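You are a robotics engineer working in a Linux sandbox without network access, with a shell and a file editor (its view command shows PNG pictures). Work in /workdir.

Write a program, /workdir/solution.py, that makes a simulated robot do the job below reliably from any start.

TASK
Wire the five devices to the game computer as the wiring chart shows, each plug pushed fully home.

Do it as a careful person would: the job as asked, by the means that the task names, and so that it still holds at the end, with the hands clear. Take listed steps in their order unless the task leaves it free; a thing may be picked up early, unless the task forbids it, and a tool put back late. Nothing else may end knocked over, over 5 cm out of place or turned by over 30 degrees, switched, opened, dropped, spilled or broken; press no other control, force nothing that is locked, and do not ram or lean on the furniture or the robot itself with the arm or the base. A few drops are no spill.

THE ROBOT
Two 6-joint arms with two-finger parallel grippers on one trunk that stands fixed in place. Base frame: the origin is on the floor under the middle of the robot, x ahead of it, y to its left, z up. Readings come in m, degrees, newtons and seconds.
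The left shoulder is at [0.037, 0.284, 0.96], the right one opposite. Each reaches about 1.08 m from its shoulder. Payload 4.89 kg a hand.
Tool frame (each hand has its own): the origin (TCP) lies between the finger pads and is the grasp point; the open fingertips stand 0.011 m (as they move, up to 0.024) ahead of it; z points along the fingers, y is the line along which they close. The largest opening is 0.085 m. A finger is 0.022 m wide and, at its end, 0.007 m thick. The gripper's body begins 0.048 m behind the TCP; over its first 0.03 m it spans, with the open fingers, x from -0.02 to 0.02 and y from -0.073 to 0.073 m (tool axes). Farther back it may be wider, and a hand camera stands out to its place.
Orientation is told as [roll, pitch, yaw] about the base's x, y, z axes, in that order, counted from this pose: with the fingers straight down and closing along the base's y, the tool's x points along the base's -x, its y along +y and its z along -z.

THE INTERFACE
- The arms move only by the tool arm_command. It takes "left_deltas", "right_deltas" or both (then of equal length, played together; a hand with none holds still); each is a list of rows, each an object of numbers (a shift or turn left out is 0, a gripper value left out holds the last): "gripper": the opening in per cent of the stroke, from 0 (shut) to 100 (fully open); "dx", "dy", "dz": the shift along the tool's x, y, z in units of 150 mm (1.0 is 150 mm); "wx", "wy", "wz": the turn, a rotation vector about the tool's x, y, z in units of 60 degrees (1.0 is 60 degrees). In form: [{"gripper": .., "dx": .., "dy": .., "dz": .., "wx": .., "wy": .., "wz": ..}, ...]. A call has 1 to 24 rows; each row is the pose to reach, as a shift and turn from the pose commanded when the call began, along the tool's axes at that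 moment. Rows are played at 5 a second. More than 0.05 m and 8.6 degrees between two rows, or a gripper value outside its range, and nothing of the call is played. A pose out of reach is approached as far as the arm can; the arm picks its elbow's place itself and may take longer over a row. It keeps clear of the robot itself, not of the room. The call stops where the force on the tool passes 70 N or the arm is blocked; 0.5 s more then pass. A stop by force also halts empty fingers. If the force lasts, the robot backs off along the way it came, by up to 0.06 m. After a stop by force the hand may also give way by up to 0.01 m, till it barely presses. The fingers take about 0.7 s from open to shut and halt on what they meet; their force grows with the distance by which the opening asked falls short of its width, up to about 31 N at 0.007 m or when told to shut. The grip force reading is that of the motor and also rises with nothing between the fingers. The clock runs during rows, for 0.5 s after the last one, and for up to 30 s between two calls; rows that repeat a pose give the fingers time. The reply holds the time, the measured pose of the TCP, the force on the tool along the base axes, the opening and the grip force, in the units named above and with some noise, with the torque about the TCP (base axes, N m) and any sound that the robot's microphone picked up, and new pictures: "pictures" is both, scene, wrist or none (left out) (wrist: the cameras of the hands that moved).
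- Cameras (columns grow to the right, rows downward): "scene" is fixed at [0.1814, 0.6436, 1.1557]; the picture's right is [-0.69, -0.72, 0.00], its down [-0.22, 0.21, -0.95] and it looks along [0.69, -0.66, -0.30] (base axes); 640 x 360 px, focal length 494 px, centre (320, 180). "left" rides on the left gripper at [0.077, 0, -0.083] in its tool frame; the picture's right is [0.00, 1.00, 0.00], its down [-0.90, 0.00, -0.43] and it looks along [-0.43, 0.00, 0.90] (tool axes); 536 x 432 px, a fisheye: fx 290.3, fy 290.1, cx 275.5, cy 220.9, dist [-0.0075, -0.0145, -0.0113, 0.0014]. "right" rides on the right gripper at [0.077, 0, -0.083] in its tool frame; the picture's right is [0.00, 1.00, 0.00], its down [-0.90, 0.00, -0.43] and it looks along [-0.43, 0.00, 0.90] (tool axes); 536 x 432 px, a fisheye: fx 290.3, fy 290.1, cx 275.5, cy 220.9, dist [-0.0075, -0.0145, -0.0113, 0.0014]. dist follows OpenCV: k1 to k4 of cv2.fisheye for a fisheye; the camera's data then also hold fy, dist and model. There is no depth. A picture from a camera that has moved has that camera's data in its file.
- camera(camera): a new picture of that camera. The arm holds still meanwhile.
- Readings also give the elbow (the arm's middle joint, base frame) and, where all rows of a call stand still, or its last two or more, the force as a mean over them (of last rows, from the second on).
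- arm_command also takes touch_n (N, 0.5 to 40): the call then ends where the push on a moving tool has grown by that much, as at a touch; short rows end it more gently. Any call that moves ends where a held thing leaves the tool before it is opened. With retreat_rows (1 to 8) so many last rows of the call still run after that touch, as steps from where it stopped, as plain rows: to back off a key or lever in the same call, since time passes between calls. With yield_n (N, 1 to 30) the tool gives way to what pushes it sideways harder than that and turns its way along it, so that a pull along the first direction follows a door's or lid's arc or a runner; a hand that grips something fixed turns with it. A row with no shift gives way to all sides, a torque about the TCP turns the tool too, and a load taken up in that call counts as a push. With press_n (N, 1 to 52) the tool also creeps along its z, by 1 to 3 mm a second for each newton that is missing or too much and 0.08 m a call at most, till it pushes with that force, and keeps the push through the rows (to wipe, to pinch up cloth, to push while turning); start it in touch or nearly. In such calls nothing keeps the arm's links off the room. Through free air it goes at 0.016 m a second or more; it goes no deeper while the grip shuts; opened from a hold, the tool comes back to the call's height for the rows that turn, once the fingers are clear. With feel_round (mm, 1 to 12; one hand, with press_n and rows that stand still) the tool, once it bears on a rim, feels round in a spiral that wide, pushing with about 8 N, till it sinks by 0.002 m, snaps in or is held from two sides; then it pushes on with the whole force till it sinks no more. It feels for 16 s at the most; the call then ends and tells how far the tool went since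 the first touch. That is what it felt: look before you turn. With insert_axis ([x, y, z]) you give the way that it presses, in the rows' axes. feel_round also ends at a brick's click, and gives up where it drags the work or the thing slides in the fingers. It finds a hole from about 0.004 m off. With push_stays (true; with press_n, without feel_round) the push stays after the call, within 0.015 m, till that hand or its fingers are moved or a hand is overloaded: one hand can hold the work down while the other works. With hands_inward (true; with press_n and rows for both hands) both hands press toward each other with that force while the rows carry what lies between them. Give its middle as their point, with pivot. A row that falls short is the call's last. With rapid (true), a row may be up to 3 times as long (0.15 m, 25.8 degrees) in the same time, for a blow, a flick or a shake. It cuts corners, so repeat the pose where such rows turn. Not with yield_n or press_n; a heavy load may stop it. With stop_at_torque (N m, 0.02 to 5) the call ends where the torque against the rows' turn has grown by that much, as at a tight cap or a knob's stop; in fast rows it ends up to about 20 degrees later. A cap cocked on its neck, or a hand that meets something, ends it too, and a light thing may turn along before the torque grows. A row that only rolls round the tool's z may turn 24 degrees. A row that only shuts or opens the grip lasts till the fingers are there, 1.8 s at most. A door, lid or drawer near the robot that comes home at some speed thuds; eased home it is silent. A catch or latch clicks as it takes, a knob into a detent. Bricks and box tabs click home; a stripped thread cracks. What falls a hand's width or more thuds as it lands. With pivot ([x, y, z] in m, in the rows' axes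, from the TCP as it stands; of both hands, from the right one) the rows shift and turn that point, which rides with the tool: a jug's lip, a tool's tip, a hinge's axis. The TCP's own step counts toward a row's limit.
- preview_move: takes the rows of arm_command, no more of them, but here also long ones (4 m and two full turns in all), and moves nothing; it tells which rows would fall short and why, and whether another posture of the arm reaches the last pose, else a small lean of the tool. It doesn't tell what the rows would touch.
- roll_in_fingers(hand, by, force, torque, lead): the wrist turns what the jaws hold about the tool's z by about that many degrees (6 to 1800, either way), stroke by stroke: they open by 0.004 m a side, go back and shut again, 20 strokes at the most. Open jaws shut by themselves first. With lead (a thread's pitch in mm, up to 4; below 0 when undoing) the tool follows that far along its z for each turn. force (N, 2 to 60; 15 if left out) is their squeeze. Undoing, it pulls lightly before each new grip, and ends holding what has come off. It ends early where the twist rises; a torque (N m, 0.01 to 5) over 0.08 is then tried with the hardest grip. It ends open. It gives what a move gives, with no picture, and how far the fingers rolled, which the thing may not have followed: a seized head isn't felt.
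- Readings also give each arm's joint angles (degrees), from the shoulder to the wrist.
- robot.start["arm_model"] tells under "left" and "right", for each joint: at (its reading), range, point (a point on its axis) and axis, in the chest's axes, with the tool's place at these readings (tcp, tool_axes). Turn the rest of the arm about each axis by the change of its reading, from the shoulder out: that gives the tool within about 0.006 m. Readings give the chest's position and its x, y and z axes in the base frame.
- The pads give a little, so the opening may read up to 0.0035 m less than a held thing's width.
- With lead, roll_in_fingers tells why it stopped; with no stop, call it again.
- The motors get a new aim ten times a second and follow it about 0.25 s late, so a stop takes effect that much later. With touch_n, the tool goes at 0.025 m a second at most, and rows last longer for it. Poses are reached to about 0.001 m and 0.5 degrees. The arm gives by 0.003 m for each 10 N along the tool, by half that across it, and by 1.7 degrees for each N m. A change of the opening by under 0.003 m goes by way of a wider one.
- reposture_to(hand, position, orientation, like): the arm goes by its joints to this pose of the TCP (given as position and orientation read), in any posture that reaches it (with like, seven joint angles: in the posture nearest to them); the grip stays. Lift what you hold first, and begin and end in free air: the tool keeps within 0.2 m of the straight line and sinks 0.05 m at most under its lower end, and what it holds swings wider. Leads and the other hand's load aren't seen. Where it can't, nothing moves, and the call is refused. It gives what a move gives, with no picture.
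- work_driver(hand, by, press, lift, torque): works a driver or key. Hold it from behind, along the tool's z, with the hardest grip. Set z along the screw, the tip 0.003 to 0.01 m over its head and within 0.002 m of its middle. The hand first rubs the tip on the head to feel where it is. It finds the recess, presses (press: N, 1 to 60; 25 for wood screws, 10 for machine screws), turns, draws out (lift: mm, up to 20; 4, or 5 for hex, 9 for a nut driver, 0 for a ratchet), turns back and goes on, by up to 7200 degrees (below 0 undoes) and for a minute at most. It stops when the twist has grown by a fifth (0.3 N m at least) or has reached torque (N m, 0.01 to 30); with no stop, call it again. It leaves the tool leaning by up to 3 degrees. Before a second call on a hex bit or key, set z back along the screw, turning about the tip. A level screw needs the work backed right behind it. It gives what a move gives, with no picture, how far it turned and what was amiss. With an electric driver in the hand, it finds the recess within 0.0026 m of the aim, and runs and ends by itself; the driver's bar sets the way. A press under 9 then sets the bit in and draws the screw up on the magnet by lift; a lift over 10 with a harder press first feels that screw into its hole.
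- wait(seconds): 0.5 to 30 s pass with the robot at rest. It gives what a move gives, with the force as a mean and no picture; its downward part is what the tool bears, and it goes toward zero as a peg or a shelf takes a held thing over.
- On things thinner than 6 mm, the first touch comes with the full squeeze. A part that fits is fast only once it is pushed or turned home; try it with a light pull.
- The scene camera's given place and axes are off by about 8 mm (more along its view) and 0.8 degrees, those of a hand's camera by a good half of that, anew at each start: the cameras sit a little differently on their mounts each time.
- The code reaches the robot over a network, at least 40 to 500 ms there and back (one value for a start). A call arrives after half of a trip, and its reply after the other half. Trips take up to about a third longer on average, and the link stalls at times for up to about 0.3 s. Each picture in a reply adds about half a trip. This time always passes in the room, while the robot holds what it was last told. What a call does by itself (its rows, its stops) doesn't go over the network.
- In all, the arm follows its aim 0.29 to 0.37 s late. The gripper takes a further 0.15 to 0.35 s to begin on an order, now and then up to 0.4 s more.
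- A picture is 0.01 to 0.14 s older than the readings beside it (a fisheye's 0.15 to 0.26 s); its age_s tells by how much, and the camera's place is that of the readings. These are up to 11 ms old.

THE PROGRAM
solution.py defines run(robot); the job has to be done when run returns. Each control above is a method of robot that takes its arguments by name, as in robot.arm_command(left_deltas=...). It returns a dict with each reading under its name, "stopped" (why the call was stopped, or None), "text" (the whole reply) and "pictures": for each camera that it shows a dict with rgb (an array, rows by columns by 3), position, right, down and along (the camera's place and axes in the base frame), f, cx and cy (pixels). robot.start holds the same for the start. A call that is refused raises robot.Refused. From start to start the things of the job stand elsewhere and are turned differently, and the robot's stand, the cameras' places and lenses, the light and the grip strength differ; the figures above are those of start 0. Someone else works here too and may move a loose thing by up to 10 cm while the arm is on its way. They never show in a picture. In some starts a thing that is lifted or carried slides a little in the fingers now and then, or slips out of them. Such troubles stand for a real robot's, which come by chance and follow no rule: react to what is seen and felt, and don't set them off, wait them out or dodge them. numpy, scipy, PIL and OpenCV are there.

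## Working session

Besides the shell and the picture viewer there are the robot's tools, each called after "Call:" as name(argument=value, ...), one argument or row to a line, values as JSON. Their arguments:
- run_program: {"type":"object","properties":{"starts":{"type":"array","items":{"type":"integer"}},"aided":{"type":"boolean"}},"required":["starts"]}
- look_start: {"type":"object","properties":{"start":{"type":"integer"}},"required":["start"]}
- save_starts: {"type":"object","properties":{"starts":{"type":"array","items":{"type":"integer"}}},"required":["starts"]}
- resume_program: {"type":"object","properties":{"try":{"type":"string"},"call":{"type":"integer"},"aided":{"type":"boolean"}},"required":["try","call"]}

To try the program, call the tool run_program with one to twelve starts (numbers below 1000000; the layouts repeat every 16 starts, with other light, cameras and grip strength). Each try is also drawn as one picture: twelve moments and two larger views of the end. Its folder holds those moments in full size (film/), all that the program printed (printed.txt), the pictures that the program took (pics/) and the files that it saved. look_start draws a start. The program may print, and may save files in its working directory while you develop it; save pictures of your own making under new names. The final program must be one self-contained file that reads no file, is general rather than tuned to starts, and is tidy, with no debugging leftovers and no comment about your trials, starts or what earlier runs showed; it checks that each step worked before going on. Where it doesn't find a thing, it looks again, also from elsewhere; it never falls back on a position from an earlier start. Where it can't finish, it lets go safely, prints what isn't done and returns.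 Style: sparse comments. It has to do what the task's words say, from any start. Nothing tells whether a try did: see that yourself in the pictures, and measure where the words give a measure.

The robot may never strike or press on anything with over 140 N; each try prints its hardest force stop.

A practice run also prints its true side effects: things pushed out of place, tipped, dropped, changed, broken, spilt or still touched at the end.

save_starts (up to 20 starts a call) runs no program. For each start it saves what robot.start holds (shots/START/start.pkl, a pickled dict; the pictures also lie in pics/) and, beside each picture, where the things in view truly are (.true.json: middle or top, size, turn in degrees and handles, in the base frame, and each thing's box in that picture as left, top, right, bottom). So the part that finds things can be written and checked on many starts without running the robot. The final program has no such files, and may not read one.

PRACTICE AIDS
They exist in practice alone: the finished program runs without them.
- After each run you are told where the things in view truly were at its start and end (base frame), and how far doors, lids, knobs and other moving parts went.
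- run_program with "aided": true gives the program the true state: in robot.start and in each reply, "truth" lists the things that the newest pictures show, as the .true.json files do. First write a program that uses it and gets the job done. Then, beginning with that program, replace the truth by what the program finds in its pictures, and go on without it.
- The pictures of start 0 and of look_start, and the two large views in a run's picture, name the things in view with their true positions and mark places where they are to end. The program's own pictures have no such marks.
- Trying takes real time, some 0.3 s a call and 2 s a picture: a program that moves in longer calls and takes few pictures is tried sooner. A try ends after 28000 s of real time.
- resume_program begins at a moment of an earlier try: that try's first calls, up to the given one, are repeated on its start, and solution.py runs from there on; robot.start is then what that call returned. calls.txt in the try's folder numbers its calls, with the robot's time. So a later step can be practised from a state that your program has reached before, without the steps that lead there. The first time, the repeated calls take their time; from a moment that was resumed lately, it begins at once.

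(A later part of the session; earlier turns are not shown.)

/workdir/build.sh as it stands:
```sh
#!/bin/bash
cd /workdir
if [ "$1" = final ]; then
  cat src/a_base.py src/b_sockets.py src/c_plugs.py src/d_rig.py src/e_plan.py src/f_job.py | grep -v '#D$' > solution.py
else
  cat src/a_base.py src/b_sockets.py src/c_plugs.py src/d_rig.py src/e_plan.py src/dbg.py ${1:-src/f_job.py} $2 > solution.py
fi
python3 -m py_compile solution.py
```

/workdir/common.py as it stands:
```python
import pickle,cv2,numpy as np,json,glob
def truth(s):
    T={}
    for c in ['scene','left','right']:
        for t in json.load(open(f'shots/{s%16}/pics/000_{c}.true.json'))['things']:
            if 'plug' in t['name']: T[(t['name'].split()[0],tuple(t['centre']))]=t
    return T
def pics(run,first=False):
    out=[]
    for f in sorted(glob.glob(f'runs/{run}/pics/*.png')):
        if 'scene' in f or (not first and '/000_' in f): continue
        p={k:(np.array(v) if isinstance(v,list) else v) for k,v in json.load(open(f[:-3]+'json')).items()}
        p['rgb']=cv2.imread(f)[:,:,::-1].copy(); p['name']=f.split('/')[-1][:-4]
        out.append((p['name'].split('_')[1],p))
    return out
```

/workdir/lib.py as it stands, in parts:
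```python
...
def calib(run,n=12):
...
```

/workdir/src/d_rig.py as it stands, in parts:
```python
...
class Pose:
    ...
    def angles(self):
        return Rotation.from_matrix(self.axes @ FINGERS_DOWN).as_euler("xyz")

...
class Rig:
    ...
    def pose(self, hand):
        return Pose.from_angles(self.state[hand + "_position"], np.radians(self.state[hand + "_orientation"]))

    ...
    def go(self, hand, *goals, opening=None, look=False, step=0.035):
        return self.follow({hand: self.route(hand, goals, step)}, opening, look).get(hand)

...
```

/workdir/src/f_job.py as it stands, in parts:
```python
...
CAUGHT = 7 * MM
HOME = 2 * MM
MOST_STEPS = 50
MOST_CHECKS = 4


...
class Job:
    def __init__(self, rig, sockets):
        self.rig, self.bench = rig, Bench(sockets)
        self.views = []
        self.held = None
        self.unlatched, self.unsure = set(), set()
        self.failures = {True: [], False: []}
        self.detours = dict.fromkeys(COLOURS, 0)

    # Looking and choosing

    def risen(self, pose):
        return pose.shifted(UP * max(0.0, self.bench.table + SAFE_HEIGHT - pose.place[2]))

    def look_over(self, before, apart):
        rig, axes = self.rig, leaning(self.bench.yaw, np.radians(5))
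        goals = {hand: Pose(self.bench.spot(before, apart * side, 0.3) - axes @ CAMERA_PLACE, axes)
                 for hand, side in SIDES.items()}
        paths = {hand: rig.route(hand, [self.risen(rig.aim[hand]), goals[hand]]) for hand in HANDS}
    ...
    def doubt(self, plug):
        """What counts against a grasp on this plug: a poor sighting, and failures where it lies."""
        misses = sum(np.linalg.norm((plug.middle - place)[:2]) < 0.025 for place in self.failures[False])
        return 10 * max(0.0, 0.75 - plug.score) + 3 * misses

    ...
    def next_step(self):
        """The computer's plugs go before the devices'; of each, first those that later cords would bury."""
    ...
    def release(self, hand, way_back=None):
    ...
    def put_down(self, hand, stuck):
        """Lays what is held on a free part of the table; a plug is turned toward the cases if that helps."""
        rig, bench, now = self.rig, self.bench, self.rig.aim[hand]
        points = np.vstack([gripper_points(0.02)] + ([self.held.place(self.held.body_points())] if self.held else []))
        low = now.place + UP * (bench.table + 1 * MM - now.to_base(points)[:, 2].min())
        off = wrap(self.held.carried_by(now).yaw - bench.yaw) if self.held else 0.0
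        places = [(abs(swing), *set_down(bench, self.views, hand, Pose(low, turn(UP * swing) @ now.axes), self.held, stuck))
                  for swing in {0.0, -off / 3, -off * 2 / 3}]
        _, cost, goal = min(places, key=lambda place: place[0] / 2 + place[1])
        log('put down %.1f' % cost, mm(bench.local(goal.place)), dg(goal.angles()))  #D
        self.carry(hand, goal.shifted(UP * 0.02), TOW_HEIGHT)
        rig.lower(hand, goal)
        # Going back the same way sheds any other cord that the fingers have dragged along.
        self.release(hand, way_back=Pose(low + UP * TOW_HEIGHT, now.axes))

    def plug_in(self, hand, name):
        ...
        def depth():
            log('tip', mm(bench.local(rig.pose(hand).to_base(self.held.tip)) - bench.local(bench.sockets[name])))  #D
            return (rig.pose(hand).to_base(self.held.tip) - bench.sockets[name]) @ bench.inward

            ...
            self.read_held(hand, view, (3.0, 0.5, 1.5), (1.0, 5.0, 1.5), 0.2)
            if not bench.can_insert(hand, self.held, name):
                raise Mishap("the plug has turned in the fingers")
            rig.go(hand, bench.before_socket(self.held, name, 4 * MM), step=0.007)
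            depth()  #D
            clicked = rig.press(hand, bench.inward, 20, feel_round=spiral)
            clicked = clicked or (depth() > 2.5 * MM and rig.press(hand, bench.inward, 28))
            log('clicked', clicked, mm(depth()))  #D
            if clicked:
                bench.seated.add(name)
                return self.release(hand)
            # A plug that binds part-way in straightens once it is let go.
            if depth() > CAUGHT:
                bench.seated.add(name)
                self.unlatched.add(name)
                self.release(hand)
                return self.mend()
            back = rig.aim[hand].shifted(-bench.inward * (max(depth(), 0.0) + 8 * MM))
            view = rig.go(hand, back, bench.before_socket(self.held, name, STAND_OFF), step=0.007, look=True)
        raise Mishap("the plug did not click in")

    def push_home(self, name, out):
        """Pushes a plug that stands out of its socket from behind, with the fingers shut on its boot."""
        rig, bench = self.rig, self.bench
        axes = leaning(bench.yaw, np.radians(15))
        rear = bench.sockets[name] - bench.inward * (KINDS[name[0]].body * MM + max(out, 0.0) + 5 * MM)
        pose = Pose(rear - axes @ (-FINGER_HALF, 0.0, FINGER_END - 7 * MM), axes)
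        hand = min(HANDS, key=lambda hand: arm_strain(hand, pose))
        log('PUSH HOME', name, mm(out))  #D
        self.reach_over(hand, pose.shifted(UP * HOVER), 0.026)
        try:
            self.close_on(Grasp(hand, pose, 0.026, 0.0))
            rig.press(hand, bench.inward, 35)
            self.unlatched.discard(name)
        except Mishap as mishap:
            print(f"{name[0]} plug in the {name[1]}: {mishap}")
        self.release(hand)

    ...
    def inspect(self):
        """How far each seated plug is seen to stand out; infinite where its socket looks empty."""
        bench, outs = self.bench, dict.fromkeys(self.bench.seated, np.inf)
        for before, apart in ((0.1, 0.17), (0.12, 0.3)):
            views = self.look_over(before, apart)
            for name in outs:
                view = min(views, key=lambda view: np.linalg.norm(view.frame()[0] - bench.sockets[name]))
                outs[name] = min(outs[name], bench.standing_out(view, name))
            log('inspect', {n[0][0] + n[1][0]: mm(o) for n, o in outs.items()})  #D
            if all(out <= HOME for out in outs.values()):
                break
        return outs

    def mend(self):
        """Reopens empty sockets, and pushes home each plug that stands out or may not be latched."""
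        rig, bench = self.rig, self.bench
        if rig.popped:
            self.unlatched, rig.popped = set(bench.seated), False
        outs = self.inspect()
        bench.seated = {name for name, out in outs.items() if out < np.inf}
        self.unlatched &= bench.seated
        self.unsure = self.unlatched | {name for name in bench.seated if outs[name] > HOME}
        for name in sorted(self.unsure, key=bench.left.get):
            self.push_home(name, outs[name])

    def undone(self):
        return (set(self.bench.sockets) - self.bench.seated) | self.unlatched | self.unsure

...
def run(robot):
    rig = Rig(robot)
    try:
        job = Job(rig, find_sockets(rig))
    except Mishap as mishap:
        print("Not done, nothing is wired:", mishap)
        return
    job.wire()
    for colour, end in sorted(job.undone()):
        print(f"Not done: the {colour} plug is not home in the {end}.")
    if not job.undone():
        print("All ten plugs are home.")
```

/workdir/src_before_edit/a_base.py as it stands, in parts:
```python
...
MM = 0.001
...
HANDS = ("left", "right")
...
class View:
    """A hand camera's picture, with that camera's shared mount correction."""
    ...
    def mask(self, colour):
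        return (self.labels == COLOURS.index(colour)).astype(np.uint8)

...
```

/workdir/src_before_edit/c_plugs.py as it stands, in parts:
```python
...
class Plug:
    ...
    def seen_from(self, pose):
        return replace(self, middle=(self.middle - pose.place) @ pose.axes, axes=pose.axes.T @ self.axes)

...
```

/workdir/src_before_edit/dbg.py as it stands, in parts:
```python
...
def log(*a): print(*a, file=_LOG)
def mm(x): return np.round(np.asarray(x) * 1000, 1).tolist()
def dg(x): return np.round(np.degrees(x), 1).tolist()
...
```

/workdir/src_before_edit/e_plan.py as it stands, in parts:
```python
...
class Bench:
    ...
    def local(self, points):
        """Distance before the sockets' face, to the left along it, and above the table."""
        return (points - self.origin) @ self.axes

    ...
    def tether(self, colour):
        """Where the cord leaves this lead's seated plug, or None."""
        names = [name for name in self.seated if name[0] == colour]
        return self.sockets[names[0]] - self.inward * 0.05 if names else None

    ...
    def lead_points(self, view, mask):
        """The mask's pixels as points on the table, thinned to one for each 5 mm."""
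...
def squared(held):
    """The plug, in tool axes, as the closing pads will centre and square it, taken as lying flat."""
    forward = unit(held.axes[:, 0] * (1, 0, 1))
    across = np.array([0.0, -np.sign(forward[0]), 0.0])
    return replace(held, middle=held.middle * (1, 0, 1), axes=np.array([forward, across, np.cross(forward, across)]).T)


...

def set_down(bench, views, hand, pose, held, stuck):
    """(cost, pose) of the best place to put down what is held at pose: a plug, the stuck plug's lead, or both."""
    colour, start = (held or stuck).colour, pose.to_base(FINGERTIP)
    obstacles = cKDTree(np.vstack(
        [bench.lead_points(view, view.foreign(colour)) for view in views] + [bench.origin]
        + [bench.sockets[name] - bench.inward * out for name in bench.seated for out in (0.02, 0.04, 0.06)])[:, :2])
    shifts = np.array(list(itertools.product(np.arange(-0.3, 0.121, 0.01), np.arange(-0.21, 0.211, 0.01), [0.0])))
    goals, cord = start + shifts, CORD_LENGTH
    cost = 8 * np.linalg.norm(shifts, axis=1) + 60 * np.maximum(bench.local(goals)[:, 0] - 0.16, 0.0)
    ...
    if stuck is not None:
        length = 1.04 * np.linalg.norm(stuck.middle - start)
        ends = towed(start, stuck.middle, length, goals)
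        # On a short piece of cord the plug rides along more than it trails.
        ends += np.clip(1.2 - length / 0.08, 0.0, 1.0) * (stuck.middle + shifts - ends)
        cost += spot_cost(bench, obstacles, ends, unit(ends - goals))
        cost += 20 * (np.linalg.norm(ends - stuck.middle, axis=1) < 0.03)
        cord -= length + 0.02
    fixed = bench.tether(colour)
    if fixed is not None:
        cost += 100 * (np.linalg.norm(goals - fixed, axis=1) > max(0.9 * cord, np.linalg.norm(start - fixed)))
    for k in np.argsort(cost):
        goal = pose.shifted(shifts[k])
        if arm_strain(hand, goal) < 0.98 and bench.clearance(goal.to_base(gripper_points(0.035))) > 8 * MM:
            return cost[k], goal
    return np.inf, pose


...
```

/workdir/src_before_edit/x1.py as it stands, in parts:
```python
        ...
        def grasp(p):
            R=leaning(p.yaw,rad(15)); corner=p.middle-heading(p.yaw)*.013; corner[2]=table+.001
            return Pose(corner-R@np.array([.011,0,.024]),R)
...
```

View /workdir/v/b.png

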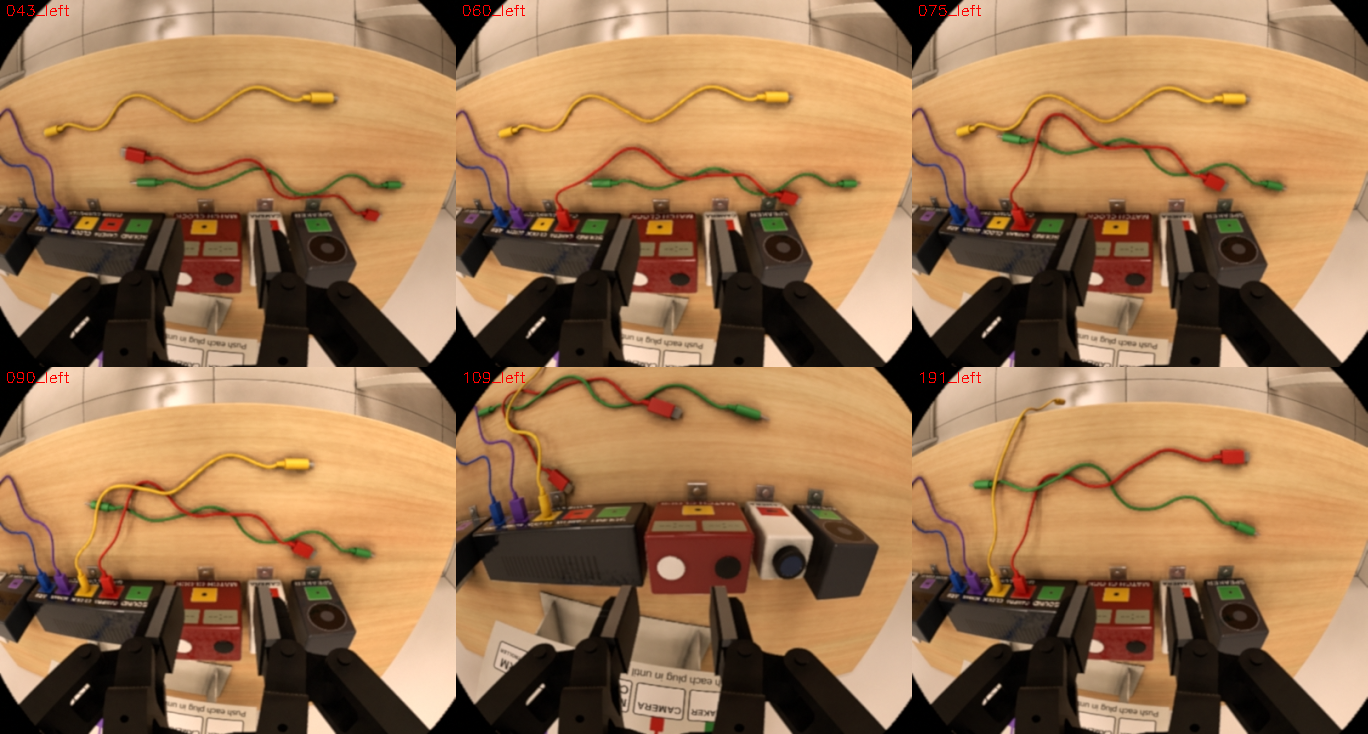

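View /workdir/v/c.png

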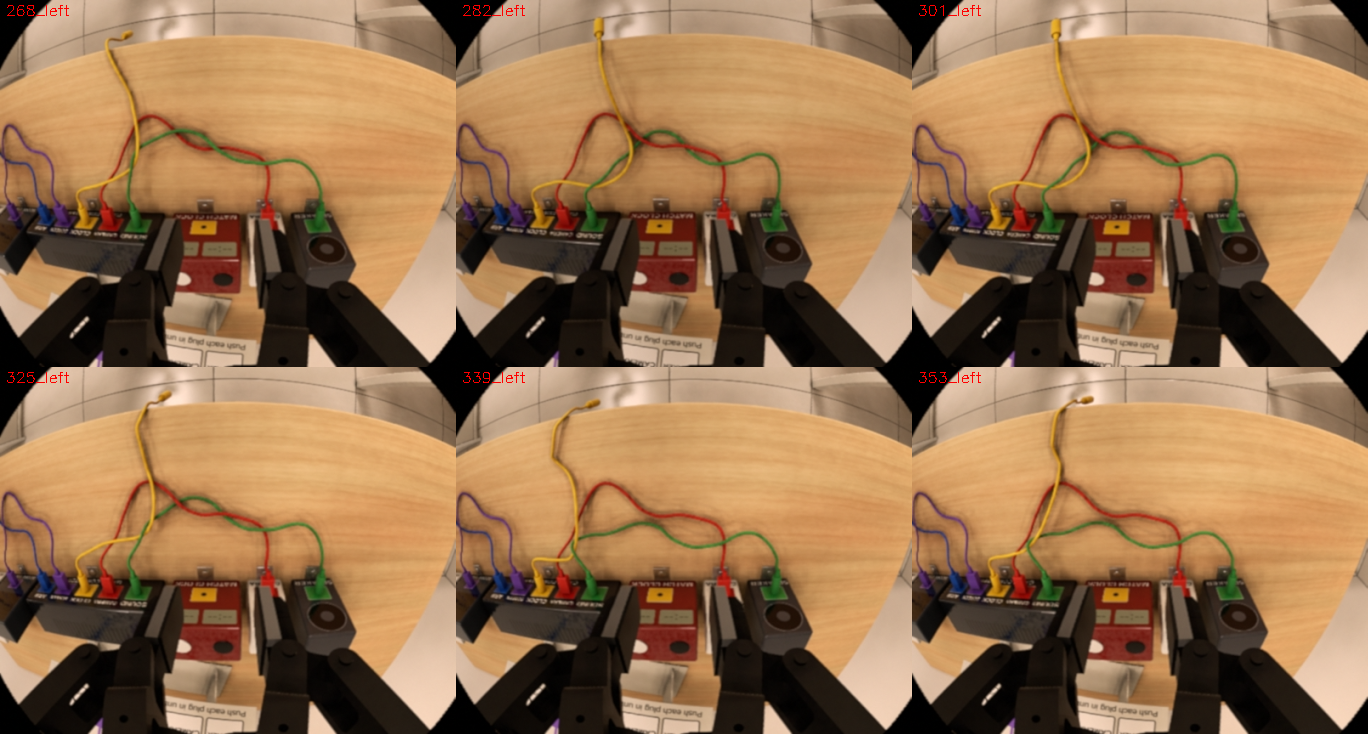

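```bash
cd /workdir; grep -E "^(STEP|hover|held|clicked|MISHAP|put down|PUSH|inspect)|heard: pop|left the tool" runs/014_start56/out.txt | cut -c1-170 | awk '/^STEP red|^STEP green/{p=1} /^STEP (blue|yellow|purple)/{p=0; print} p'; for s in 57 71 50 51 53 54 61 73; do echo == $s $(grep -c ^STEP runs/014_start$s/out.txt) steps, $(grep -c "^put down" runs/014_start$s/out.txt) puts; grep -E "^(MISHAP|PUSH|inspect)|heard: pop|clicked False" runs/014_start$s/out.txt | cut -c1-200; done
```

```text
STEP purple None right cord
STEP green None left cord
hover [23.4, 86.2, 5.9] -83.6 pitch 0.0 0.93  grasp 3.0 [52.2, 218.5, 26.7] [-0.0, -28.0, -54.5] 20.0 False
put down 1.7 [122.0, 308.7, 27.4] [-0.1, -28.0, -54.5]
STEP purple ('purple', 'computer') right 
STEP blue ('blue', 'computer') right 
STEP green ('green', 'computer') left 
hover [71.7, 179.1, 5.0] -72.8 pitch 0.1 0.98  grasp 0.3 [74.6, 188.4, 26.2] [-0.0, -13.0, -72.8] 24.9 True
held [-5.4, 0.7, 23.2] moved [0.7, 0.7, 0.1] [0.0, -0.2, -0.5] fringe 0.46 score 0.95
held [-5.0, 0.7, 22.9] moved [-0.4, -0.1, 0.2] [0.0, -3.7, -0.2] fringe 0.47 score 0.85
clicked True 16.7
STEP red ('red', 'computer') left 
hover [99.5, 64.7, 6.3] -90.3 pitch -1.2 0.97  grasp 0.0 [99.4, 74.4, 26.2] [0.0, -13.0, -90.3] 29.8 True
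held [-4.3, 0.3, 21.5] moved [-0.8, 0.3, -0.1] [0.1, 0.6, -0.2] fringe 1.19 score 0.46
   call 195.6 left 21 err [-28.9, 23.2, 27.5] [0.8, 1.3, -73.3] F [0.7, 0.1, 0.5] w 0.1 {} stopped in row 8 (left hand): the held thing left the tool; the commanded pose 
MISHAP stopped in row 8 (left hand): the held thing left the tool; the commanded pose is now the measured one
STEP red ('red', 'computer') left 
hover [94.1, 64.2, 6.2] -89.0 pitch -0.9 0.96  grasp 0.3 [94.3, 73.9, 26.2] [-0.0, -13.0, -89.0] 29.8 True
held [-4.7, 0.2, 22.6] moved [-0.6, 0.2, 0.0] [-0.1, -0.2, -0.2] fringe 0.74 score 0.42
   call 218.4 left 21 err [-25.7, 22.3, 27.0] [0.2, 0.6, -71.9] F [0.1, -0.5, -0.7] w 0.0 {} stopped in row 8 (left hand): the held thing left the tool; the commanded pos
MISHAP stopped in row 8 (left hand): the held thing left the tool; the commanded pose is now the measured one
STEP red None left cord
hover [90.4, 64.3, 5.6] -88.7 pitch -0.0 0.93  grasp 0.8 [92.4, 99.3, 24.8] [-0.0, -3.0, 89.5] 20.0 False
put down 0.4 [92.5, 49.3, 25.5] [0.0, -3.0, 89.4]
STEP red ('red', 'computer') left 
hover [91.0, 17.9, 6.3] -93.7 pitch -0.9 0.96  grasp 0.0 [90.4, 27.6, 26.2] [0.0, -13.0, -93.7] 29.8 True
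held [-4.3, 0.6, 21.4] moved [-1.2, 0.6, -0.0] [-0.2, 0.1, 0.1] fringe 1.40 score 0.42
held [-5.5, 0.5, 21.7] moved [1.2, -0.1, -0.1] [-0.2, 0.9, 0.5] fringe 1.37 score 0.63
clicked True 8.6
STEP yellow ('yellow', 'computer') left 
STEP yellow ('yellow', 'device') left 
STEP purple ('purple', 'device') right 
STEP blue ('blue', 'device') right 
STEP purple ('purple', 'device') right 
STEP green None left cord
hover [86.6, 349.3, 6.1] 85.6 pitch 0.1 0.91  grasp 1.5 [88.7, 305.9, 24.8] [0.0, -3.0, 62.3] 20.0 False
put down 0.9 [158.7, 296.0, 25.6] [-0.1, -3.0, 62.3]
STEP red ('red', 'device') left 
hover [103.5, 361.7, 5.4] 84.2 pitch -0.9 1.00  grasp 0.0 [104.5, 352.1, 26.2] [-0.0, -13.0, 84.2] 29.7 True
held [-3.9, 0.1, 22.4] moved [-0.5, 0.1, -0.1] [0.0, 0.6, -0.2] fringe 0.88 score 0.60
   call 507.1 left 20 err [-34.2, 67.0, 27.1] [-0.9, 1.2, 70.2] F [0.2, 0.5, -0.1] w 0.0 {} stopped in row 7 (left hand): the held thing left the tool; the commanded pose
MISHAP stopped in row 7 (left hand): the held thing left the tool; the commanded pose is now the measured one
STEP red ('red', 'device') left 
hover [94.5, 356.2, 5.6] 79.1 pitch -1.3 1.00  grasp 0.0 [96.3, 346.7, 26.2] [0.0, -13.0, 79.1] 29.7 True
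held [-4.3, 0.3, 22.1] moved [-0.4, 0.3, 0.1] [-0.2, -0.4, -0.0] fringe 0.90 score 0.61
held [-4.4, 0.9, 22.1] moved [0.1, 0.5, 0.0] [-0.2, 0.0, -0.3] fringe 0.91 score 0.57
clicked True 9.5
STEP green ('green', 'device') left 
hover [164.1, 342.2, 5.5] 115.7 pitch 0.0 1.00  grasp 0.0 [159.9, 333.5, 26.2] [0.0, -13.0, 115.7] 24.9 True
held [-4.9, 0.3, 22.8] moved [0.7, 0.3, 0.1] [-0.0, -0.8, 0.3] fringe 0.01 score 0.91
held [-4.9, 0.3, 22.8] moved [-0.0, -0.0, 0.0] [0.0, -2.9, -0.9] fringe -0.01 score 0.71
clicked True 17.3
inspect {'yc': 0.0, 'gc': -0.5, 'pd': -1.0, 'pc': -0.5, 'gd': -2.0, 'rd': -0.5, 'bc': -1.0, 'rc': 0.0, 'bd': -2.0, 'yd': 1.5}
== 57 12 steps, 2 puts
inspect {'bc': -1.0, 'bd': -1.5, 'yc': -1.0, 'gc': -1.0, 'yd': -1.0, 'gd': -1.0, 'rc': -0.5, 'rd': 0.0, 'pc': -1.0, 'pd': -1.0}
== 71 12 steps, 2 puts
inspect {'yd': -1.5, 'bc': -1.5, 'pc': -0.5, 'yc': -1.0, 'gd': -1.0, 'rc': -0.5, 'bd': -2.0, 'gc': -1.0, 'pd': -0.5, 'rd': 0.5}
== 50 13 steps, 3 puts
MISHAP the plug has turned in the fingers
inspect {'gc': 1.0, 'pd': -0.5, 'gd': -1.0, 'yc': 1.5, 'yd': -2.0, 'bc': 0.0, 'bd': -2.0, 'rc': -0.5, 'rd': -0.5, 'pc': -0.5}
== 51 11 steps, 1 puts
inspect {'gc': -1.0, 'rc': -0.5, 'rd': 0.0, 'bd': -1.5, 'bc': -1.5, 'yd': 0.5, 'pd': -0.5, 'pc': -0.5, 'yc': -1.0, 'gd': -2.0}
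== 53 11 steps, 1 puts
inspect {'gc': -1.5, 'rc': -0.5, 'bd': -2.0, 'pc': -1.0, 'yd': -0.5, 'bc': -1.0, 'yc': 0.0, 'gd': -1.5, 'rd': -0.5, 'pd': 0.0}
== 54 13 steps, 3 puts
inspect {'rc': -0.5, 'gd': -1.0, 'gc': 0.0, 'pd': -0.5, 'pc': 0.0, 'bd': -1.5, 'bc': -0.5, 'yc': -0.5, 'yd': -0.5, 'rd': 0.0}
== 61 10 steps, 0 puts
inspect {'pd': -0.5, 'gd': -0.5, 'rc': -0.5, 'yc': 0.5, 'rd': -0.5, 'bc': -1.0, 'yd': -1.0, 'bd': -1.0, 'pc': 0.0, 'gc': 0.0}
== 73 11 steps, 1 puts
clicked False 14.1
inspect {'gc': 0.0, 'yc': 2.5, 'rc': 0.0, 'bc': -2.0, 'pc': -0.5, 'rd': 1.0, 'gd': 0.0}
inspect {'gc': 0.0, 'yc': 0.5, 'rc': -0.5, 'bc': -2.0, 'pc': -0.5, 'rd': 0.0, 'gd': 0.0}
PUSH HOME ('green', 'device') 0.0
clicked False 4.0
inspect {'gc': -0.5, 'yc': -0.5, 'rc': -0.5, 'pd': -1.0, 'bc': -1.5, 'yd': -1.5, 'pc': -0.5, 'rd': 0.5, 'bd': -2.0, 'gd': -2.0}
```

```bash
cd /workdir; python3 - <<'EOF'
p='src/f_job.py'; s=open(p).read()
def sub(a,b):
    global s
    assert s.count(a)==1,(s.count(a),a)
    s=s.replace(a,b)
sub('''HOME = 2 * MM
MOST_STEPS = 50
MOST_CHECKS = 4
''','''# How far a seated plug may seem to stand out before it is pushed home, by what last happened to it.
LEEWAY = {"doubtful": -np.inf, "clicked": 1 * MM, "pushed": 2.5 * MM}
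MOST_STEPS = 60
MOST_CHECKS = 6
''')
sub('''        self.unlatched, self.unsure = set(), set()
''','''        self.history, self.unchecked = {}, set()
''')
sub('''    # Looking and choosing
''','''    def note_seated(self, names, event):
        self.history.update(dict.fromkeys(names, event))
        self.unchecked.update(names)
        self.bench.seated.update(names)

    # Looking and choosing
''')
sub('''        log('put down %.1f' % cost, mm(bench.local(goal.place)), dg(goal.angles()))  #D
''','''        log('put down %.1f' % cost, mm(bench.local(goal.place)), dg(goal.angles()))  #D
        self.note_seated(bench.seated, "doubtful")
''')
sub('''            if clicked:
                bench.seated.add(name)
                return self.release(hand)
            # A plug that binds part-way in straightens once it is let go.
            if depth() > CAUGHT:
                bench.seated.add(name)
                self.unlatched.add(name)
''','''            if clicked:
                self.note_seated([name], "clicked")
                return self.release(hand)
            # A plug that binds part-way in straightens once it is let go.
            if depth() > CAUGHT:
                self.note_seated([name], "doubtful")
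''')
sub('''            self.unlatched.discard(name)
''','''            self.note_seated([name], "pushed")
''')
sub('''        """Pushes a plug that stands out of its socket from behind, with the fingers shut on its boot."""''',
    '''        """Pushes a seated plug from behind, with the fingers shut on its boot."""''')
sub('''            if all(out <= HOME for out in outs.values()):''','''            if all(out <= LEEWAY["clicked"] for out in outs.values()):''')
sub('''        """Reopens empty sockets, and pushes home each plug that stands out or may not be latched."""
        rig, bench = self.rig, self.bench
        if rig.popped:
            self.unlatched, rig.popped = set(bench.seated), False
        outs = self.inspect()
        bench.seated = {name for name, out in outs.items() if out < np.inf}
        self.unlatched &= bench.seated
        self.unsure = self.unlatched | {name for name in bench.seated if outs[name] > HOME}
        for name in sorted(self.unsure, key=bench.left.get):
''','''        """Reopens empty sockets, and pushes home each plug that stands out or is in doubt."""
        rig, bench = self.rig, self.bench
        if rig.popped:
            self.note_seated(bench.seated, "doubtful")
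            rig.popped = False
        outs = self.inspect()
        bench.seated = {name for name, out in outs.items() if out < np.inf}
        self.unchecked = {name for name in bench.seated if outs[name] > LEEWAY[self.history[name]]}
        for name in sorted(self.unchecked, key=bench.left.get):
''')
sub(''' | self.unlatched | self.unsure''',''' | self.unchecked''')
sub('''plug is not home in the {end}.''','''plug is not known to be home in the {end}.''')
open(p,'w').write(s)

p='src/e_plan.py'; s=open(p).read()
sub('''def set_down(bench''','''def crosses(points, start, goals):
    """Which of the straight ways from start to each goal pass over one of these points."""
    ways = np.linspace(start, goals, 24)[..., :2]
    return (cKDTree(points[:, :2]).query(ways, distance_upper_bound=8 * MM)[0] < np.inf).any(axis=0)


def set_down(bench''')
sub('''    fixed = bench.tether(colour)
''','''    for other in {name[0] for name in bench.seated} - {colour}:
        cost += 4 * crosses(np.vstack([bench.lead_points(view, view.mask(other)) for view in views]), start, goals)
    fixed = bench.tether(colour)
''')
open(p,'w').write(s)
EOF
./build.sh && echo built; cat t9.py; python3 - <<'EOF'
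import numpy as np
from scipy.spatial import cKDTree
t=cKDTree(np.zeros((0,2))); print(t.query(np.linspace(np.zeros(3),np.ones((5,3)),24)[...,:2],distance_upper_bound=.008)[0].shape)
EOF
```

```text
built
from lib import *
for run in ['006_start0']+[f'004_start{s}' for s in [1,4,6,9,13]]+['007_start16','007_start20']:
    t=time.time(); V,S=calib(run); print(run,mm(S.places['yellow','computer']),len(S.sightings),'%.1fs'%(time.time()-t))
    job=Job(None,S); job.look_over=lambda *a: V[12:14] if run.startswith('007') else V[:4]
    t=time.time(); s=job.next_step(); print('->',s.plug.colour,s.socket,s.by_cord,'%.1fs'%(time.time()-t))
    if s.stuck is not None or not s.grasp.fit_to_insert:
        c,g=set_down(job.bench,job.views,s.grasp.hand,s.grasp.pose,None if s.by_cord else squared(s.plug.seen_from(s.grasp.pose)),s.stuck); print('down',c,mm(job.bench.local(g.place)))
(24, 5)
```

```bash
cd /workdir; cat lib.py | head -40; cat > t10.py <<'EOF'
from lib import *
import json
run='014_start62'
V,S=calib(run)
def load(n,h):
    d=json.load(open(f'runs/{run}/pics/{n:03d}_{h}.json')); d['rgb']=cv2.imread(f'runs/{run}/pics/{n:03d}_{h}.png')[:,:,::-1]
    return View(h,d,S.mounts[h])
for n,seated in ((60,'blue purple red'),(75,'blue purple red'),(90,'blue purple red yellow'),(178,'blue purple red yellow')):
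    job=Job(None,S); job.look_over=lambda *a: [load(n,h) for h in HANDS]
    job.bench.seated={(c,'computer') for c in seated.split()}
    t=time.time(); s=job.next_step(); print(n,'->',s.plug.colour,s.socket,s.by_cord,mm(job.bench.local(s.grasp.pose.place)),'%.1fs'%(time.time()-t))
    if s.stuck is not None or not s.grasp.fit_to_insert:
        c,g=set_down(job.bench,job.views,s.grasp.hand,s.grasp.pose,None if s.by_cord else squared(s.plug.seen_from(s.grasp.pose)),s.stuck); print('down',c,mm(job.bench.local(g.place)))
EOF
python3 t10.py 2>&1 | cut -c1-200 | grep -v "^loose"
```

```text
import os,sys,time
from common import *
for f in 'a_base b_sockets c_plugs d_rig e_plan f_job'.split():
    exec(compile(open(f'/workdir/src/{f}.py').read(),f'src/{f}.py','exec'))
def log(*a): print(*a)
def mm(x): return np.round(np.asarray(x) * 1000, 1).tolist()
def dg(x): return np.round(np.degrees(x), 1).tolist()
def draw(*a,**k): pass
def calib(run,n=12):
    mounts={h:np.zeros(6) for h in HANDS}
    P=pics(run); V=[View(h,p,mounts[h]) for h,p in P]
    for v,(h,p) in zip(V,P): v.name=p['name']
    S=Sockets(mounts); assert S.identify(V[:4])
    for k in range(4,min(n,len(V)),2):
        for v in V[k:k+2]: S.note(v,10*MM)
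        S.adjust()
    return V,S
  option 17.1 11.6 ('green', 'computer') [54.0, 99.8] [-0.0, -19.0, 72.9] left   
  option 11.3 2.3 ('green', 'computer') [51.4, 145.0] [0.0, -28.0, 67.6] left  cord tow
  option 11.6 0.0 ('green', 'computer') [46.6, 469.4] [0.0, -13.0, 86.4] left   tow
60 -> green None True [51.4, 145.0, 26.7] 1.2s
down 4.938867901345191 [131.3, 104.9, 26.7]
  option 5.4 5.4 ('green', 'computer') [118.8, 60.9] [0.0, -13.0, -101.7] left fit  
  option 11.9 1.0 ('green', 'computer') [103.3, 100.0] [0.0, -3.0, 59.9] left  cord tow
  option 12.6 1.2 ('green', 'computer') [46.6, 418.9] [0.0, 12.0, 76.9] left   tow
  option 0.0 0.0 ('yellow', 'computer') [142.8, -29.0] [0.0, -13.0, -86.3] left fit  
75 -> yellow ('yellow', 'computer') False [142.8, -29.0, 26.2] 1.3s
  option 42.2 36.3 ('green', 'computer') [118.3, 39.6] [0.0, -13.0, 96.4] left   
  option 13.9 1.9 ('green', 'computer') [95.6, 133.0] [0.0, -3.0, -85.4] left  cord tow
  option 13.4 1.2 ('green', 'computer') [46.7, 418.5] [0.0, 12.0, 75.8] left   tow
  option 1.8 1.8 ('green', 'device') [56.3, 405.9] [0.0, -25.0, 51.8] left fit  
  option 2.2 2.2 ('red', 'device') [58.1, 313.9] [0.0, -25.0, 52.2] left fit  
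90 -> green None False [46.7, 418.5, 26.1] 3.2s
down 5.1309686630739115 [66.9, 508.5, 26.1]
  option 10.2 10.2 ('green', 'computer') [168.9, -106.5] [0.0, -13.0, -95.5] left fit  
  option 8.5 0.8 ('green', 'computer') [166.8, -86.3] [0.0, -3.0, 81.5] right  cord tow
  option 8.6 0.0 ('green', 'computer') [111.6, 233.3] [0.0, -13.0, 76.8] left   tow
178 -> green None True [166.8, -86.3, 24.8] 1.2s
down 3.7257820901623893 [176.9, -56.3, 24.8]
```

Call:
run_program(
  starts=[62,78,94,72,63,65,67,68],
)

```text
start 62: the program ran to its end; ended at 616 s after 223 calls; force stops 0; side effects: none; picture: runs/015_start62/film.png
truly, at the start (base frame, m): green lead middle [0.79, 0.373, 0.743]; green plug middle [0.787, 0.185, 0.746], turned 179.0 degrees; green plug middle [0.793, 0.561, 0.746], turned -1.0 degrees; red lead middle [0.792, 0.357, 0.744]; red plug middle [0.745, 0.178, 0.745], turned 163.0 degrees; red plug middle [0.851, 0.534, 0.745], turned -17.0 degrees; yellow lead middle [0.684, 0.227, 0.743]; yellow plug middle [0.697, 0.042, 0.746], turned -176.0 degrees; yellow plug middle [0.672, 0.412, 0.746], turned 4.0 degrees; purple lead middle [0.661, -0.043, 0.743]; purple plug middle [0.657, 0.142, 0.746], turned 1.0 degrees; purple plug middle [0.664, -0.229, 0.746], turned -179.0 degrees; blue lead middle [0.761, -0.18, 0.743]; blue plug middle [0.748, 0.007, 0.747], turned 4.0 degrees; blue plug middle [0.774, -0.367, 0.747], turned -176.0 degrees
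truly, at the end (base frame, m): green lead middle [0.746, 0.298, 0.764]; green plug middle [0.828, 0.172, 0.776], turned 90.0 degrees; green plug middle [0.828, 0.425, 0.776], turned 90.0 degrees; red lead middle [0.744, 0.241, 0.758]; red plug middle [0.825, 0.126, 0.775], turned -90.0 degrees; red plug middle [0.825, 0.352, 0.776], turned -90.0 degrees; yellow lead middle [0.736, 0.173, 0.759]; yellow plug middle [0.826, 0.08, 0.775], turned -91.0 degrees; yellow plug middle [0.826, 0.267, 0.776], turned -90.0 degrees; purple lead middle [0.731, -0.046, 0.761]; purple plug middle [0.824, 0.034, 0.777], turned -91.0 degrees; purple plug middle [0.825, -0.117, 0.777], turned -90.0 degrees; blue lead middle [0.746, -0.129, 0.759]; blue plug middle [0.827, -0.012, 0.776], turned -90.0 degrees; blue plug middle [0.827, -0.25, 0.777], turned -90.0 degrees; wiring chart middle [1.102, 0.13, 0.926], turned -103.0 degrees
All ten plugs are home.

start 78: the program ran to its end; ended at 536 s after 191 calls; force stops 0; side effects: none; picture: runs/015_start78/film.png
truly, at the start (base frame, m): green lead middle [0.79, 0.373, 0.743]; green plug middle [0.787, 0.185, 0.746], turned 179.0 degrees; green plug middle [0.793, 0.561, 0.746], turned -1.0 degrees; red lead middle [0.792, 0.357, 0.744]; red plug middle [0.745, 0.178, 0.745], turned 163.0 degrees; red plug middle [0.851, 0.534, 0.745], turned -17.0 degrees; yellow lead middle [0.684, 0.227, 0.743]; yellow plug middle [0.697, 0.042, 0.746], turned -176.0 degrees; yellow plug middle [0.672, 0.412, 0.746], turned 4.0 degrees; purple lead middle [0.661, -0.043, 0.743]; purple plug middle [0.657, 0.142, 0.746], turned 1.0 degrees; purple plug middle [0.664, -0.229, 0.746], turned -179.0 degrees; blue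 lead middle [0.761, -0.18, 0.743]; blue plug middle [0.748, 0.007, 0.747], turned 4.0 degrees; blue plug middle [0.774, -0.367, 0.747], turned -176.0 degrees
truly, at the end (base frame, m): green lead middle [0.751, 0.305, 0.76]; green plug middle [0.828, 0.172, 0.776], turned -91.0 degrees; green plug middle [0.828, 0.425, 0.776], turned -90.0 degrees; red lead middle [0.744, 0.232, 0.76]; red plug middle [0.825, 0.126, 0.775], turned -90.0 degrees; red plug middle [0.825, 0.352, 0.777], turned -89.0 degrees; yellow lead middle [0.736, 0.18, 0.757]; yellow plug middle [0.826, 0.08, 0.776], turned -91.0 degrees; yellow plug middle [0.826, 0.267, 0.776], turned -90.0 degrees; purple lead middle [0.731, -0.048, 0.761]; purple plug middle [0.824, 0.034, 0.777], turned -90.0 degrees; purple plug middle [0.825, -0.117, 0.777], turned -90.0 degrees; blue lead middle [0.746, -0.13, 0.758]; blue plug middle [0.827, -0.012, 0.776], turned -90.0 degrees; blue plug middle [0.827, -0.25, 0.777], turned -90.0 degrees; wiring chart middle [1.102, 0.13, 0.926], turned -103.0 degrees
All ten plugs are home.

start 94: the program ran to its end; ended at 447 s after 173 calls; force stops 0; side effects: none; picture: runs/015_start94/film.png
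truly, at the start (base frame, m): green lead middle [0.79, 0.373, 0.743]; green plug middle [0.787, 0.185, 0.746], turned 179.0 degrees; green plug middle [0.793, 0.561, 0.746], turned -1.0 degrees; red lead middle [0.792, 0.357, 0.744]; red plug middle [0.745, 0.178, 0.745], turned 163.0 degrees; red plug middle [0.851, 0.534, 0.745], turned -17.0 degrees; yellow lead middle [0.684, 0.227, 0.743]; yellow plug middle [0.697, 0.042, 0.746], turned -176.0 degrees; yellow plug middle [0.672, 0.412, 0.746], turned 4.0 degrees; purple lead middle [0.661, -0.043, 0.743]; purple plug middle [0.657, 0.142, 0.746], turned 1.0 degrees; purple plug middle [0.664, -0.229, 0.746], turned -179.0 degrees; blue lead middle [0.761, -0.18, 0.743]; blue plug middle [0.748, 0.007, 0.747], turned 4.0 degrees; blue plug middle [0.774, -0.367, 0.747], turned -176.0 degrees
truly, at the end (base frame, m): green lead middle [0.75, 0.302, 0.76]; green plug middle [0.828, 0.172, 0.776], turned -90.0 degrees; green plug middle [0.828, 0.425, 0.776], turned -90.0 degrees; red lead middle [0.743, 0.236, 0.764]; red plug middle [0.825, 0.126, 0.777], turned -90.0 degrees; red plug middle [0.825, 0.352, 0.777], turned -90.0 degrees; yellow lead middle [0.735, 0.177, 0.758]; yellow plug middle [0.826, 0.08, 0.776], turned -90.0 degrees; yellow plug middle [0.826, 0.267, 0.776], turned -90.0 degrees; purple lead middle [0.731, -0.048, 0.761]; purple plug middle [0.824, 0.034, 0.777], turned -90.0 degrees; purple plug middle [0.825, -0.117, 0.777], turned -90.0 degrees; blue lead middle [0.746, -0.128, 0.758]; blue plug middle [0.827, -0.011, 0.776], turned -92.0 degrees; blue plug middle [0.827, -0.25, 0.776], turned -90.0 degrees; wiring chart middle [1.102, 0.13, 0.926], turned -103.0 degrees
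All ten plugs are home.

start 72: the program ran to its end; ended at 605 s after 231 calls; force stops 0; side effects: none; picture: runs/015_start72/film.png
truly, at the start (base frame, m): green lead middle [0.801, 0.252, 0.743]; green plug middle [0.815, 0.065, 0.746], turned -177.0 degrees; green plug middle [0.797, 0.44, 0.746], turned 3.0 degrees; red lead middle [0.74, 0.231, 0.743]; red plug middle [0.74, 0.045, 0.745], turned 180.0 degrees; red plug middle [0.74, 0.416, 0.745], turned 0.0 degrees; yellow lead middle [0.682, 0.137, 0.743]; yellow plug middle [0.675, -0.049, 0.746], turned 178.0 degrees; yellow plug middle [0.688, 0.322, 0.746], turned -2.0 degrees; purple lead middle [0.812, -0.293, 0.743]; purple plug middle [0.807, -0.106, 0.746], turned 7.0 degrees; purple plug middle [0.853, -0.474, 0.746], turned -173.0 degrees; blue lead middle [0.685, -0.246, 0.743]; blue plug middle [0.639, -0.064, 0.747], turned 14.0 degrees; blue plug middle [0.731, -0.428, 0.747], turned -166.0 degrees
truly, at the end (base frame, m): green lead middle [0.749, 0.197, 0.759]; green plug middle [0.828, 0.072, 0.776], turned -91.0 degrees; green plug middle [0.828, 0.325, 0.776], turned -90.0 degrees; red lead middle [0.744, 0.143, 0.757]; red plug middle [0.825, 0.026, 0.776], turned -89.0 degrees; red plug middle [0.825, 0.252, 0.775], turned -90.0 degrees; yellow lead middle [0.736, 0.074, 0.758]; yellow plug middle [0.825, -0.019, 0.775], turned -92.0 degrees; yellow plug middle [0.826, 0.167, 0.776], turned -91.0 degrees; purple lead middle [0.731, -0.153, 0.759]; purple plug middle [0.826, -0.066, 0.776], turned -90.0 degrees; purple plug middle [0.825, -0.217, 0.777], turned -90.0 degrees; blue lead middle [0.744, -0.228, 0.766]; blue plug middle [0.827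, -0.112, 0.776], turned -90.0 degrees; blue plug middle [0.827, -0.35, 0.776], turned -90.0 degrees; wiring chart middle [1.067, 0.051, 0.926], turned -85.0 degrees
red lead: stopped in row 9 (left hand): the held thing left the tool; the commanded pose is now the measured one
green lead: the plug has turned in the fingers
All ten plugs are home.

start 63: the program ran to its end; ended at 1130 s after 421 calls; force stops 0; side effects: none; picture: runs/015_start63/film.png
truly, at the start (base frame, m): green lead middle [0.862, 0.243, 0.743]; green plug middle [0.861, 0.056, 0.746], turned 175.0 degrees; green plug middle [0.894, 0.43, 0.746], turned -5.0 degrees; red lead middle [0.756, 0.161, 0.744]; red plug middle [0.701, -0.017, 0.745], turned 160.0 degrees; red plug middle [0.804, 0.34, 0.745], turned -14.0 degrees; yellow lead middle [0.721, 0.166, 0.743]; yellow plug middle [0.765, -0.009, 0.746], turned -168.0 degrees; yellow plug middle [0.688, 0.346, 0.746], turned 8.0 degrees; purple lead middle [0.83, -0.259, 0.744]; purple plug middle [0.826, -0.075, 0.746], turned 1.0 degrees; purple plug middle [0.829, -0.444, 0.746], turned 177.0 degrees; blue lead middle [0.848, -0.331, 0.744]; blue plug middle [0.858, -0.145, 0.748], turned -5.0 degrees; blue plug middle [0.835, -0.517, 0.747], turned 176.0 degrees
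truly, at the end (base frame, m): green lead middle [0.798, 0.198, 0.759]; green plug middle [0.878, 0.072, 0.776], turned -90.0 degrees; green plug middle [0.878, 0.325, 0.776], turned -90.0 degrees; red lead middle [0.794, 0.145, 0.759]; red plug middle [0.874, 0.027, 0.777], turned -92.0 degrees; red plug middle [0.875, 0.252, 0.777], turned -90.0 degrees; yellow lead middle [0.785, 0.071, 0.759]; yellow plug middle [0.876, -0.019, 0.776], turned -92.0 degrees; yellow plug middle [0.876, 0.167, 0.776], turned -90.0 degrees; purple lead middle [0.781, -0.125, 0.765]; purple plug middle [0.876, -0.066, 0.776], turned 90.0 degrees; purple plug middle [0.875, -0.217, 0.777], turned 90.0 degrees; blue lead middle [0.793, -0.232, 0.767]; blue plug middle [0.877, -0.112, 0.776], turned 90.0 degrees; blue plug middle [0.877, -0.35, 0.776], turned 90.0 degrees; wiring chart middle [1.121, 0.11, 0.926], turned -102.0 degrees
blue lead: a finger came down on something
blue lead: the plug lay on its side
All ten plugs are home.

start 65: the program ran to its end; ended at 369 s after 138 calls; force stops 0; side effects: none; picture: runs/015_start65/film.png
truly, at the start (base frame, m): green lead middle [0.824, 0.337, 0.743]; green plug middle [0.86, 0.152, 0.746], turned -169.0 degrees; green plug middle [0.788, 0.521, 0.746], turned 11.0 degrees; red lead middle [0.698, 0.203, 0.743]; red plug middle [0.7, 0.018, 0.745], turned -179.0 degrees; red plug middle [0.696, 0.389, 0.745], turned 1.0 degrees; yellow lead middle [0.734, 0.365, 0.743]; yellow plug middle [0.74, 0.18, 0.746], turned -178.0 degrees; yellow plug middle [0.729, 0.551, 0.746], turned 2.0 degrees; purple lead middle [0.825, -0.164, 0.743]; purple plug middle [0.823, 0.021, 0.746], turned 1.0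 degrees; purple plug middle [0.827, -0.35, 0.746], turned -179.0 degrees; blue lead middle [0.744, -0.137, 0.743]; blue plug middle [0.78, 0.048, 0.747], turned -11.0 degrees; blue plug middle [0.709, -0.321, 0.747], turned 169.0 degrees
truly, at the end (base frame, m): green lead middle [0.8, 0.302, 0.76]; green plug middle [0.878, 0.172, 0.776], turned -90.0 degrees; green plug middle [0.878, 0.425, 0.776], turned -90.0 degrees; red lead middle [0.796, 0.241, 0.766]; red plug middle [0.875, 0.126, 0.776], turned -90.0 degrees; red plug middle [0.875, 0.352, 0.776], turned -90.0 degrees; yellow lead middle [0.785, 0.172, 0.758]; yellow plug middle [0.876, 0.08, 0.776], turned -91.0 degrees; yellow plug middle [0.876, 0.267, 0.776], turned -89.0 degrees; purple lead middle [0.782, -0.047, 0.76]; purple plug middle [0.875, 0.034, 0.776], turned -90.0 degrees; purple plug middle [0.875, -0.117, 0.777], turned -90.0 degrees; blue lead middle [0.793, -0.129, 0.768]; blue plug middle [0.877, -0.012, 0.776], turned -90.0 degrees; blue plug middle [0.877, -0.25, 0.777], turned -90.0 degrees; wiring chart middle [1.125, 0.072, 0.926], turned -81.0 degrees
All ten plugs are home.

start 67: the program ran to its end; ended at 434 s after 148 calls; force stops 0; side effects: none; picture: runs/015_start67/film.png
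truly, at the start (base frame, m): green lead middle [0.857, 0.202, 0.743]; green plug middle [0.862, 0.015, 0.746], turned 178.0 degrees; green plug middle [0.875, 0.39, 0.746], turned -2.0 degrees; red lead middle [0.789, 0.18, 0.743]; red plug middle [0.785, -0.005, 0.745], turned 179.0 degrees; red plug middle [0.792, 0.366, 0.745], turned -1.0 degrees; yellow lead middle [0.727, 0.197, 0.743]; yellow plug middle [0.743, 0.013, 0.746], turned -175.0 degrees; yellow plug middle [0.711, 0.383, 0.746], turned 5.0 degrees; purple lead middle [0.772, -0.308, 0.743]; purple plug middle [0.815, -0.13, 0.746], turned -5.0 degrees; purple plug middle [0.731, -0.486, 0.746], turned 174.0 degrees; blue lead middle [0.766, -0.327, 0.744]; blue plug middle [0.75, -0.14, 0.747], turned 2.0 degrees; blue plug middle [0.792, -0.513, 0.747], turned -174.0 degrees
truly, at the end (base frame, m): green lead middle [0.799, 0.152, 0.759]; green plug middle [0.878, 0.022, 0.776], turned -90.0 degrees; green plug middle [0.878, 0.275, 0.776], turned -90.0 degrees; red lead middle [0.793, 0.089, 0.766]; red plug middle [0.875, -0.024, 0.776], turned -91.0 degrees; red plug middle [0.875, 0.202, 0.777], turned -89.0 degrees; yellow lead middle [0.785, 0.025, 0.758]; yellow plug middle [0.876, -0.07, 0.776], turned -90.0 degrees; yellow plug middle [0.876, 0.117, 0.776], turned -90.0 degrees; purple lead middle [0.781, -0.199, 0.76]; purple plug middle [0.875, -0.116, 0.776], turned -90.0 degrees; purple plug middle [0.875, -0.267, 0.777], turned -90.0 degrees; blue lead middle [0.796, -0.279, 0.76]; blue plug middle [0.877, -0.162, 0.776], turned -90.0 degrees; blue plug middle [0.877, -0.4, 0.776], turned -90.0 degrees; wiring chart middle [1.159, -0.101, 0.926], turned -86.0 degrees
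red lead: stopped in row 7 (left hand): the held thing left the tool; the commanded pose is now the measured one
All ten plugs are home.

start 68: the program ran to its end; ended at 536 s after 214 calls; force stops 0; side effects: none; picture: runs/015_start68/film.png
truly, at the start (base frame, m): green lead middle [0.781, 0.206, 0.743]; green plug middle [0.782, 0.018, 0.746], turned -179.0 degrees; green plug middle [0.779, 0.394, 0.746], turned 1.0 degrees; red lead middle [0.748, 0.18, 0.743]; red plug middle [0.748, -0.005, 0.745], turned -180.0 degrees; red plug middle [0.747, 0.366, 0.745], turned 0.0 degrees; yellow lead middle [0.671, 0.171, 0.743]; yellow plug middle [0.682, -0.014, 0.746], turned -177.0 degrees; yellow plug middle [0.661, 0.357, 0.746], turned 3.0 degrees; purple lead middle [0.739, -0.332, 0.743]; purple plug middle [0.676, -0.158, 0.746], turned 19.0 degrees; purple plug middle [0.802, -0.506, 0.746], turned -160.0 degrees; blue lead middle [0.752, -0.24, 0.744]; blue plug middle [0.784, -0.056, 0.747], turned -11.0 degrees; blue plug middle [0.713, -0.422, 0.747], turned 166.0 degrees
truly, at the end (base frame, m): green lead middle [0.751, 0.152, 0.762]; green plug middle [0.828, 0.022, 0.776], turned -90.0 degrees; green plug middle [0.828, 0.275, 0.776], turned -91.0 degrees; red lead middle [0.743, 0.092, 0.757]; red plug middle [0.825, -0.024, 0.775], turned -90.0 degrees; red plug middle [0.825, 0.202, 0.777], turned -90.0 degrees; yellow lead middle [0.735, 0.019, 0.759]; yellow plug middle [0.826, -0.07, 0.776], turned -91.0 degrees; yellow plug middle [0.826, 0.117, 0.776], turned -91.0 degrees; purple lead middle [0.736, -0.209, 0.759]; purple plug middle [0.825, -0.116, 0.776], turned -90.0 degrees; purple plug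 middle [0.825, -0.267, 0.775], turned -90.0 degrees; blue lead middle [0.747, -0.269, 0.763]; blue plug middle [0.827, -0.162, 0.776], turned -90.0 degrees; blue plug middle [0.827, -0.4, 0.776], turned -90.0 degrees; wiring chart middle [1.079, -0.066, 0.926], turned -97.0 degrees
All ten plugs are home.
```

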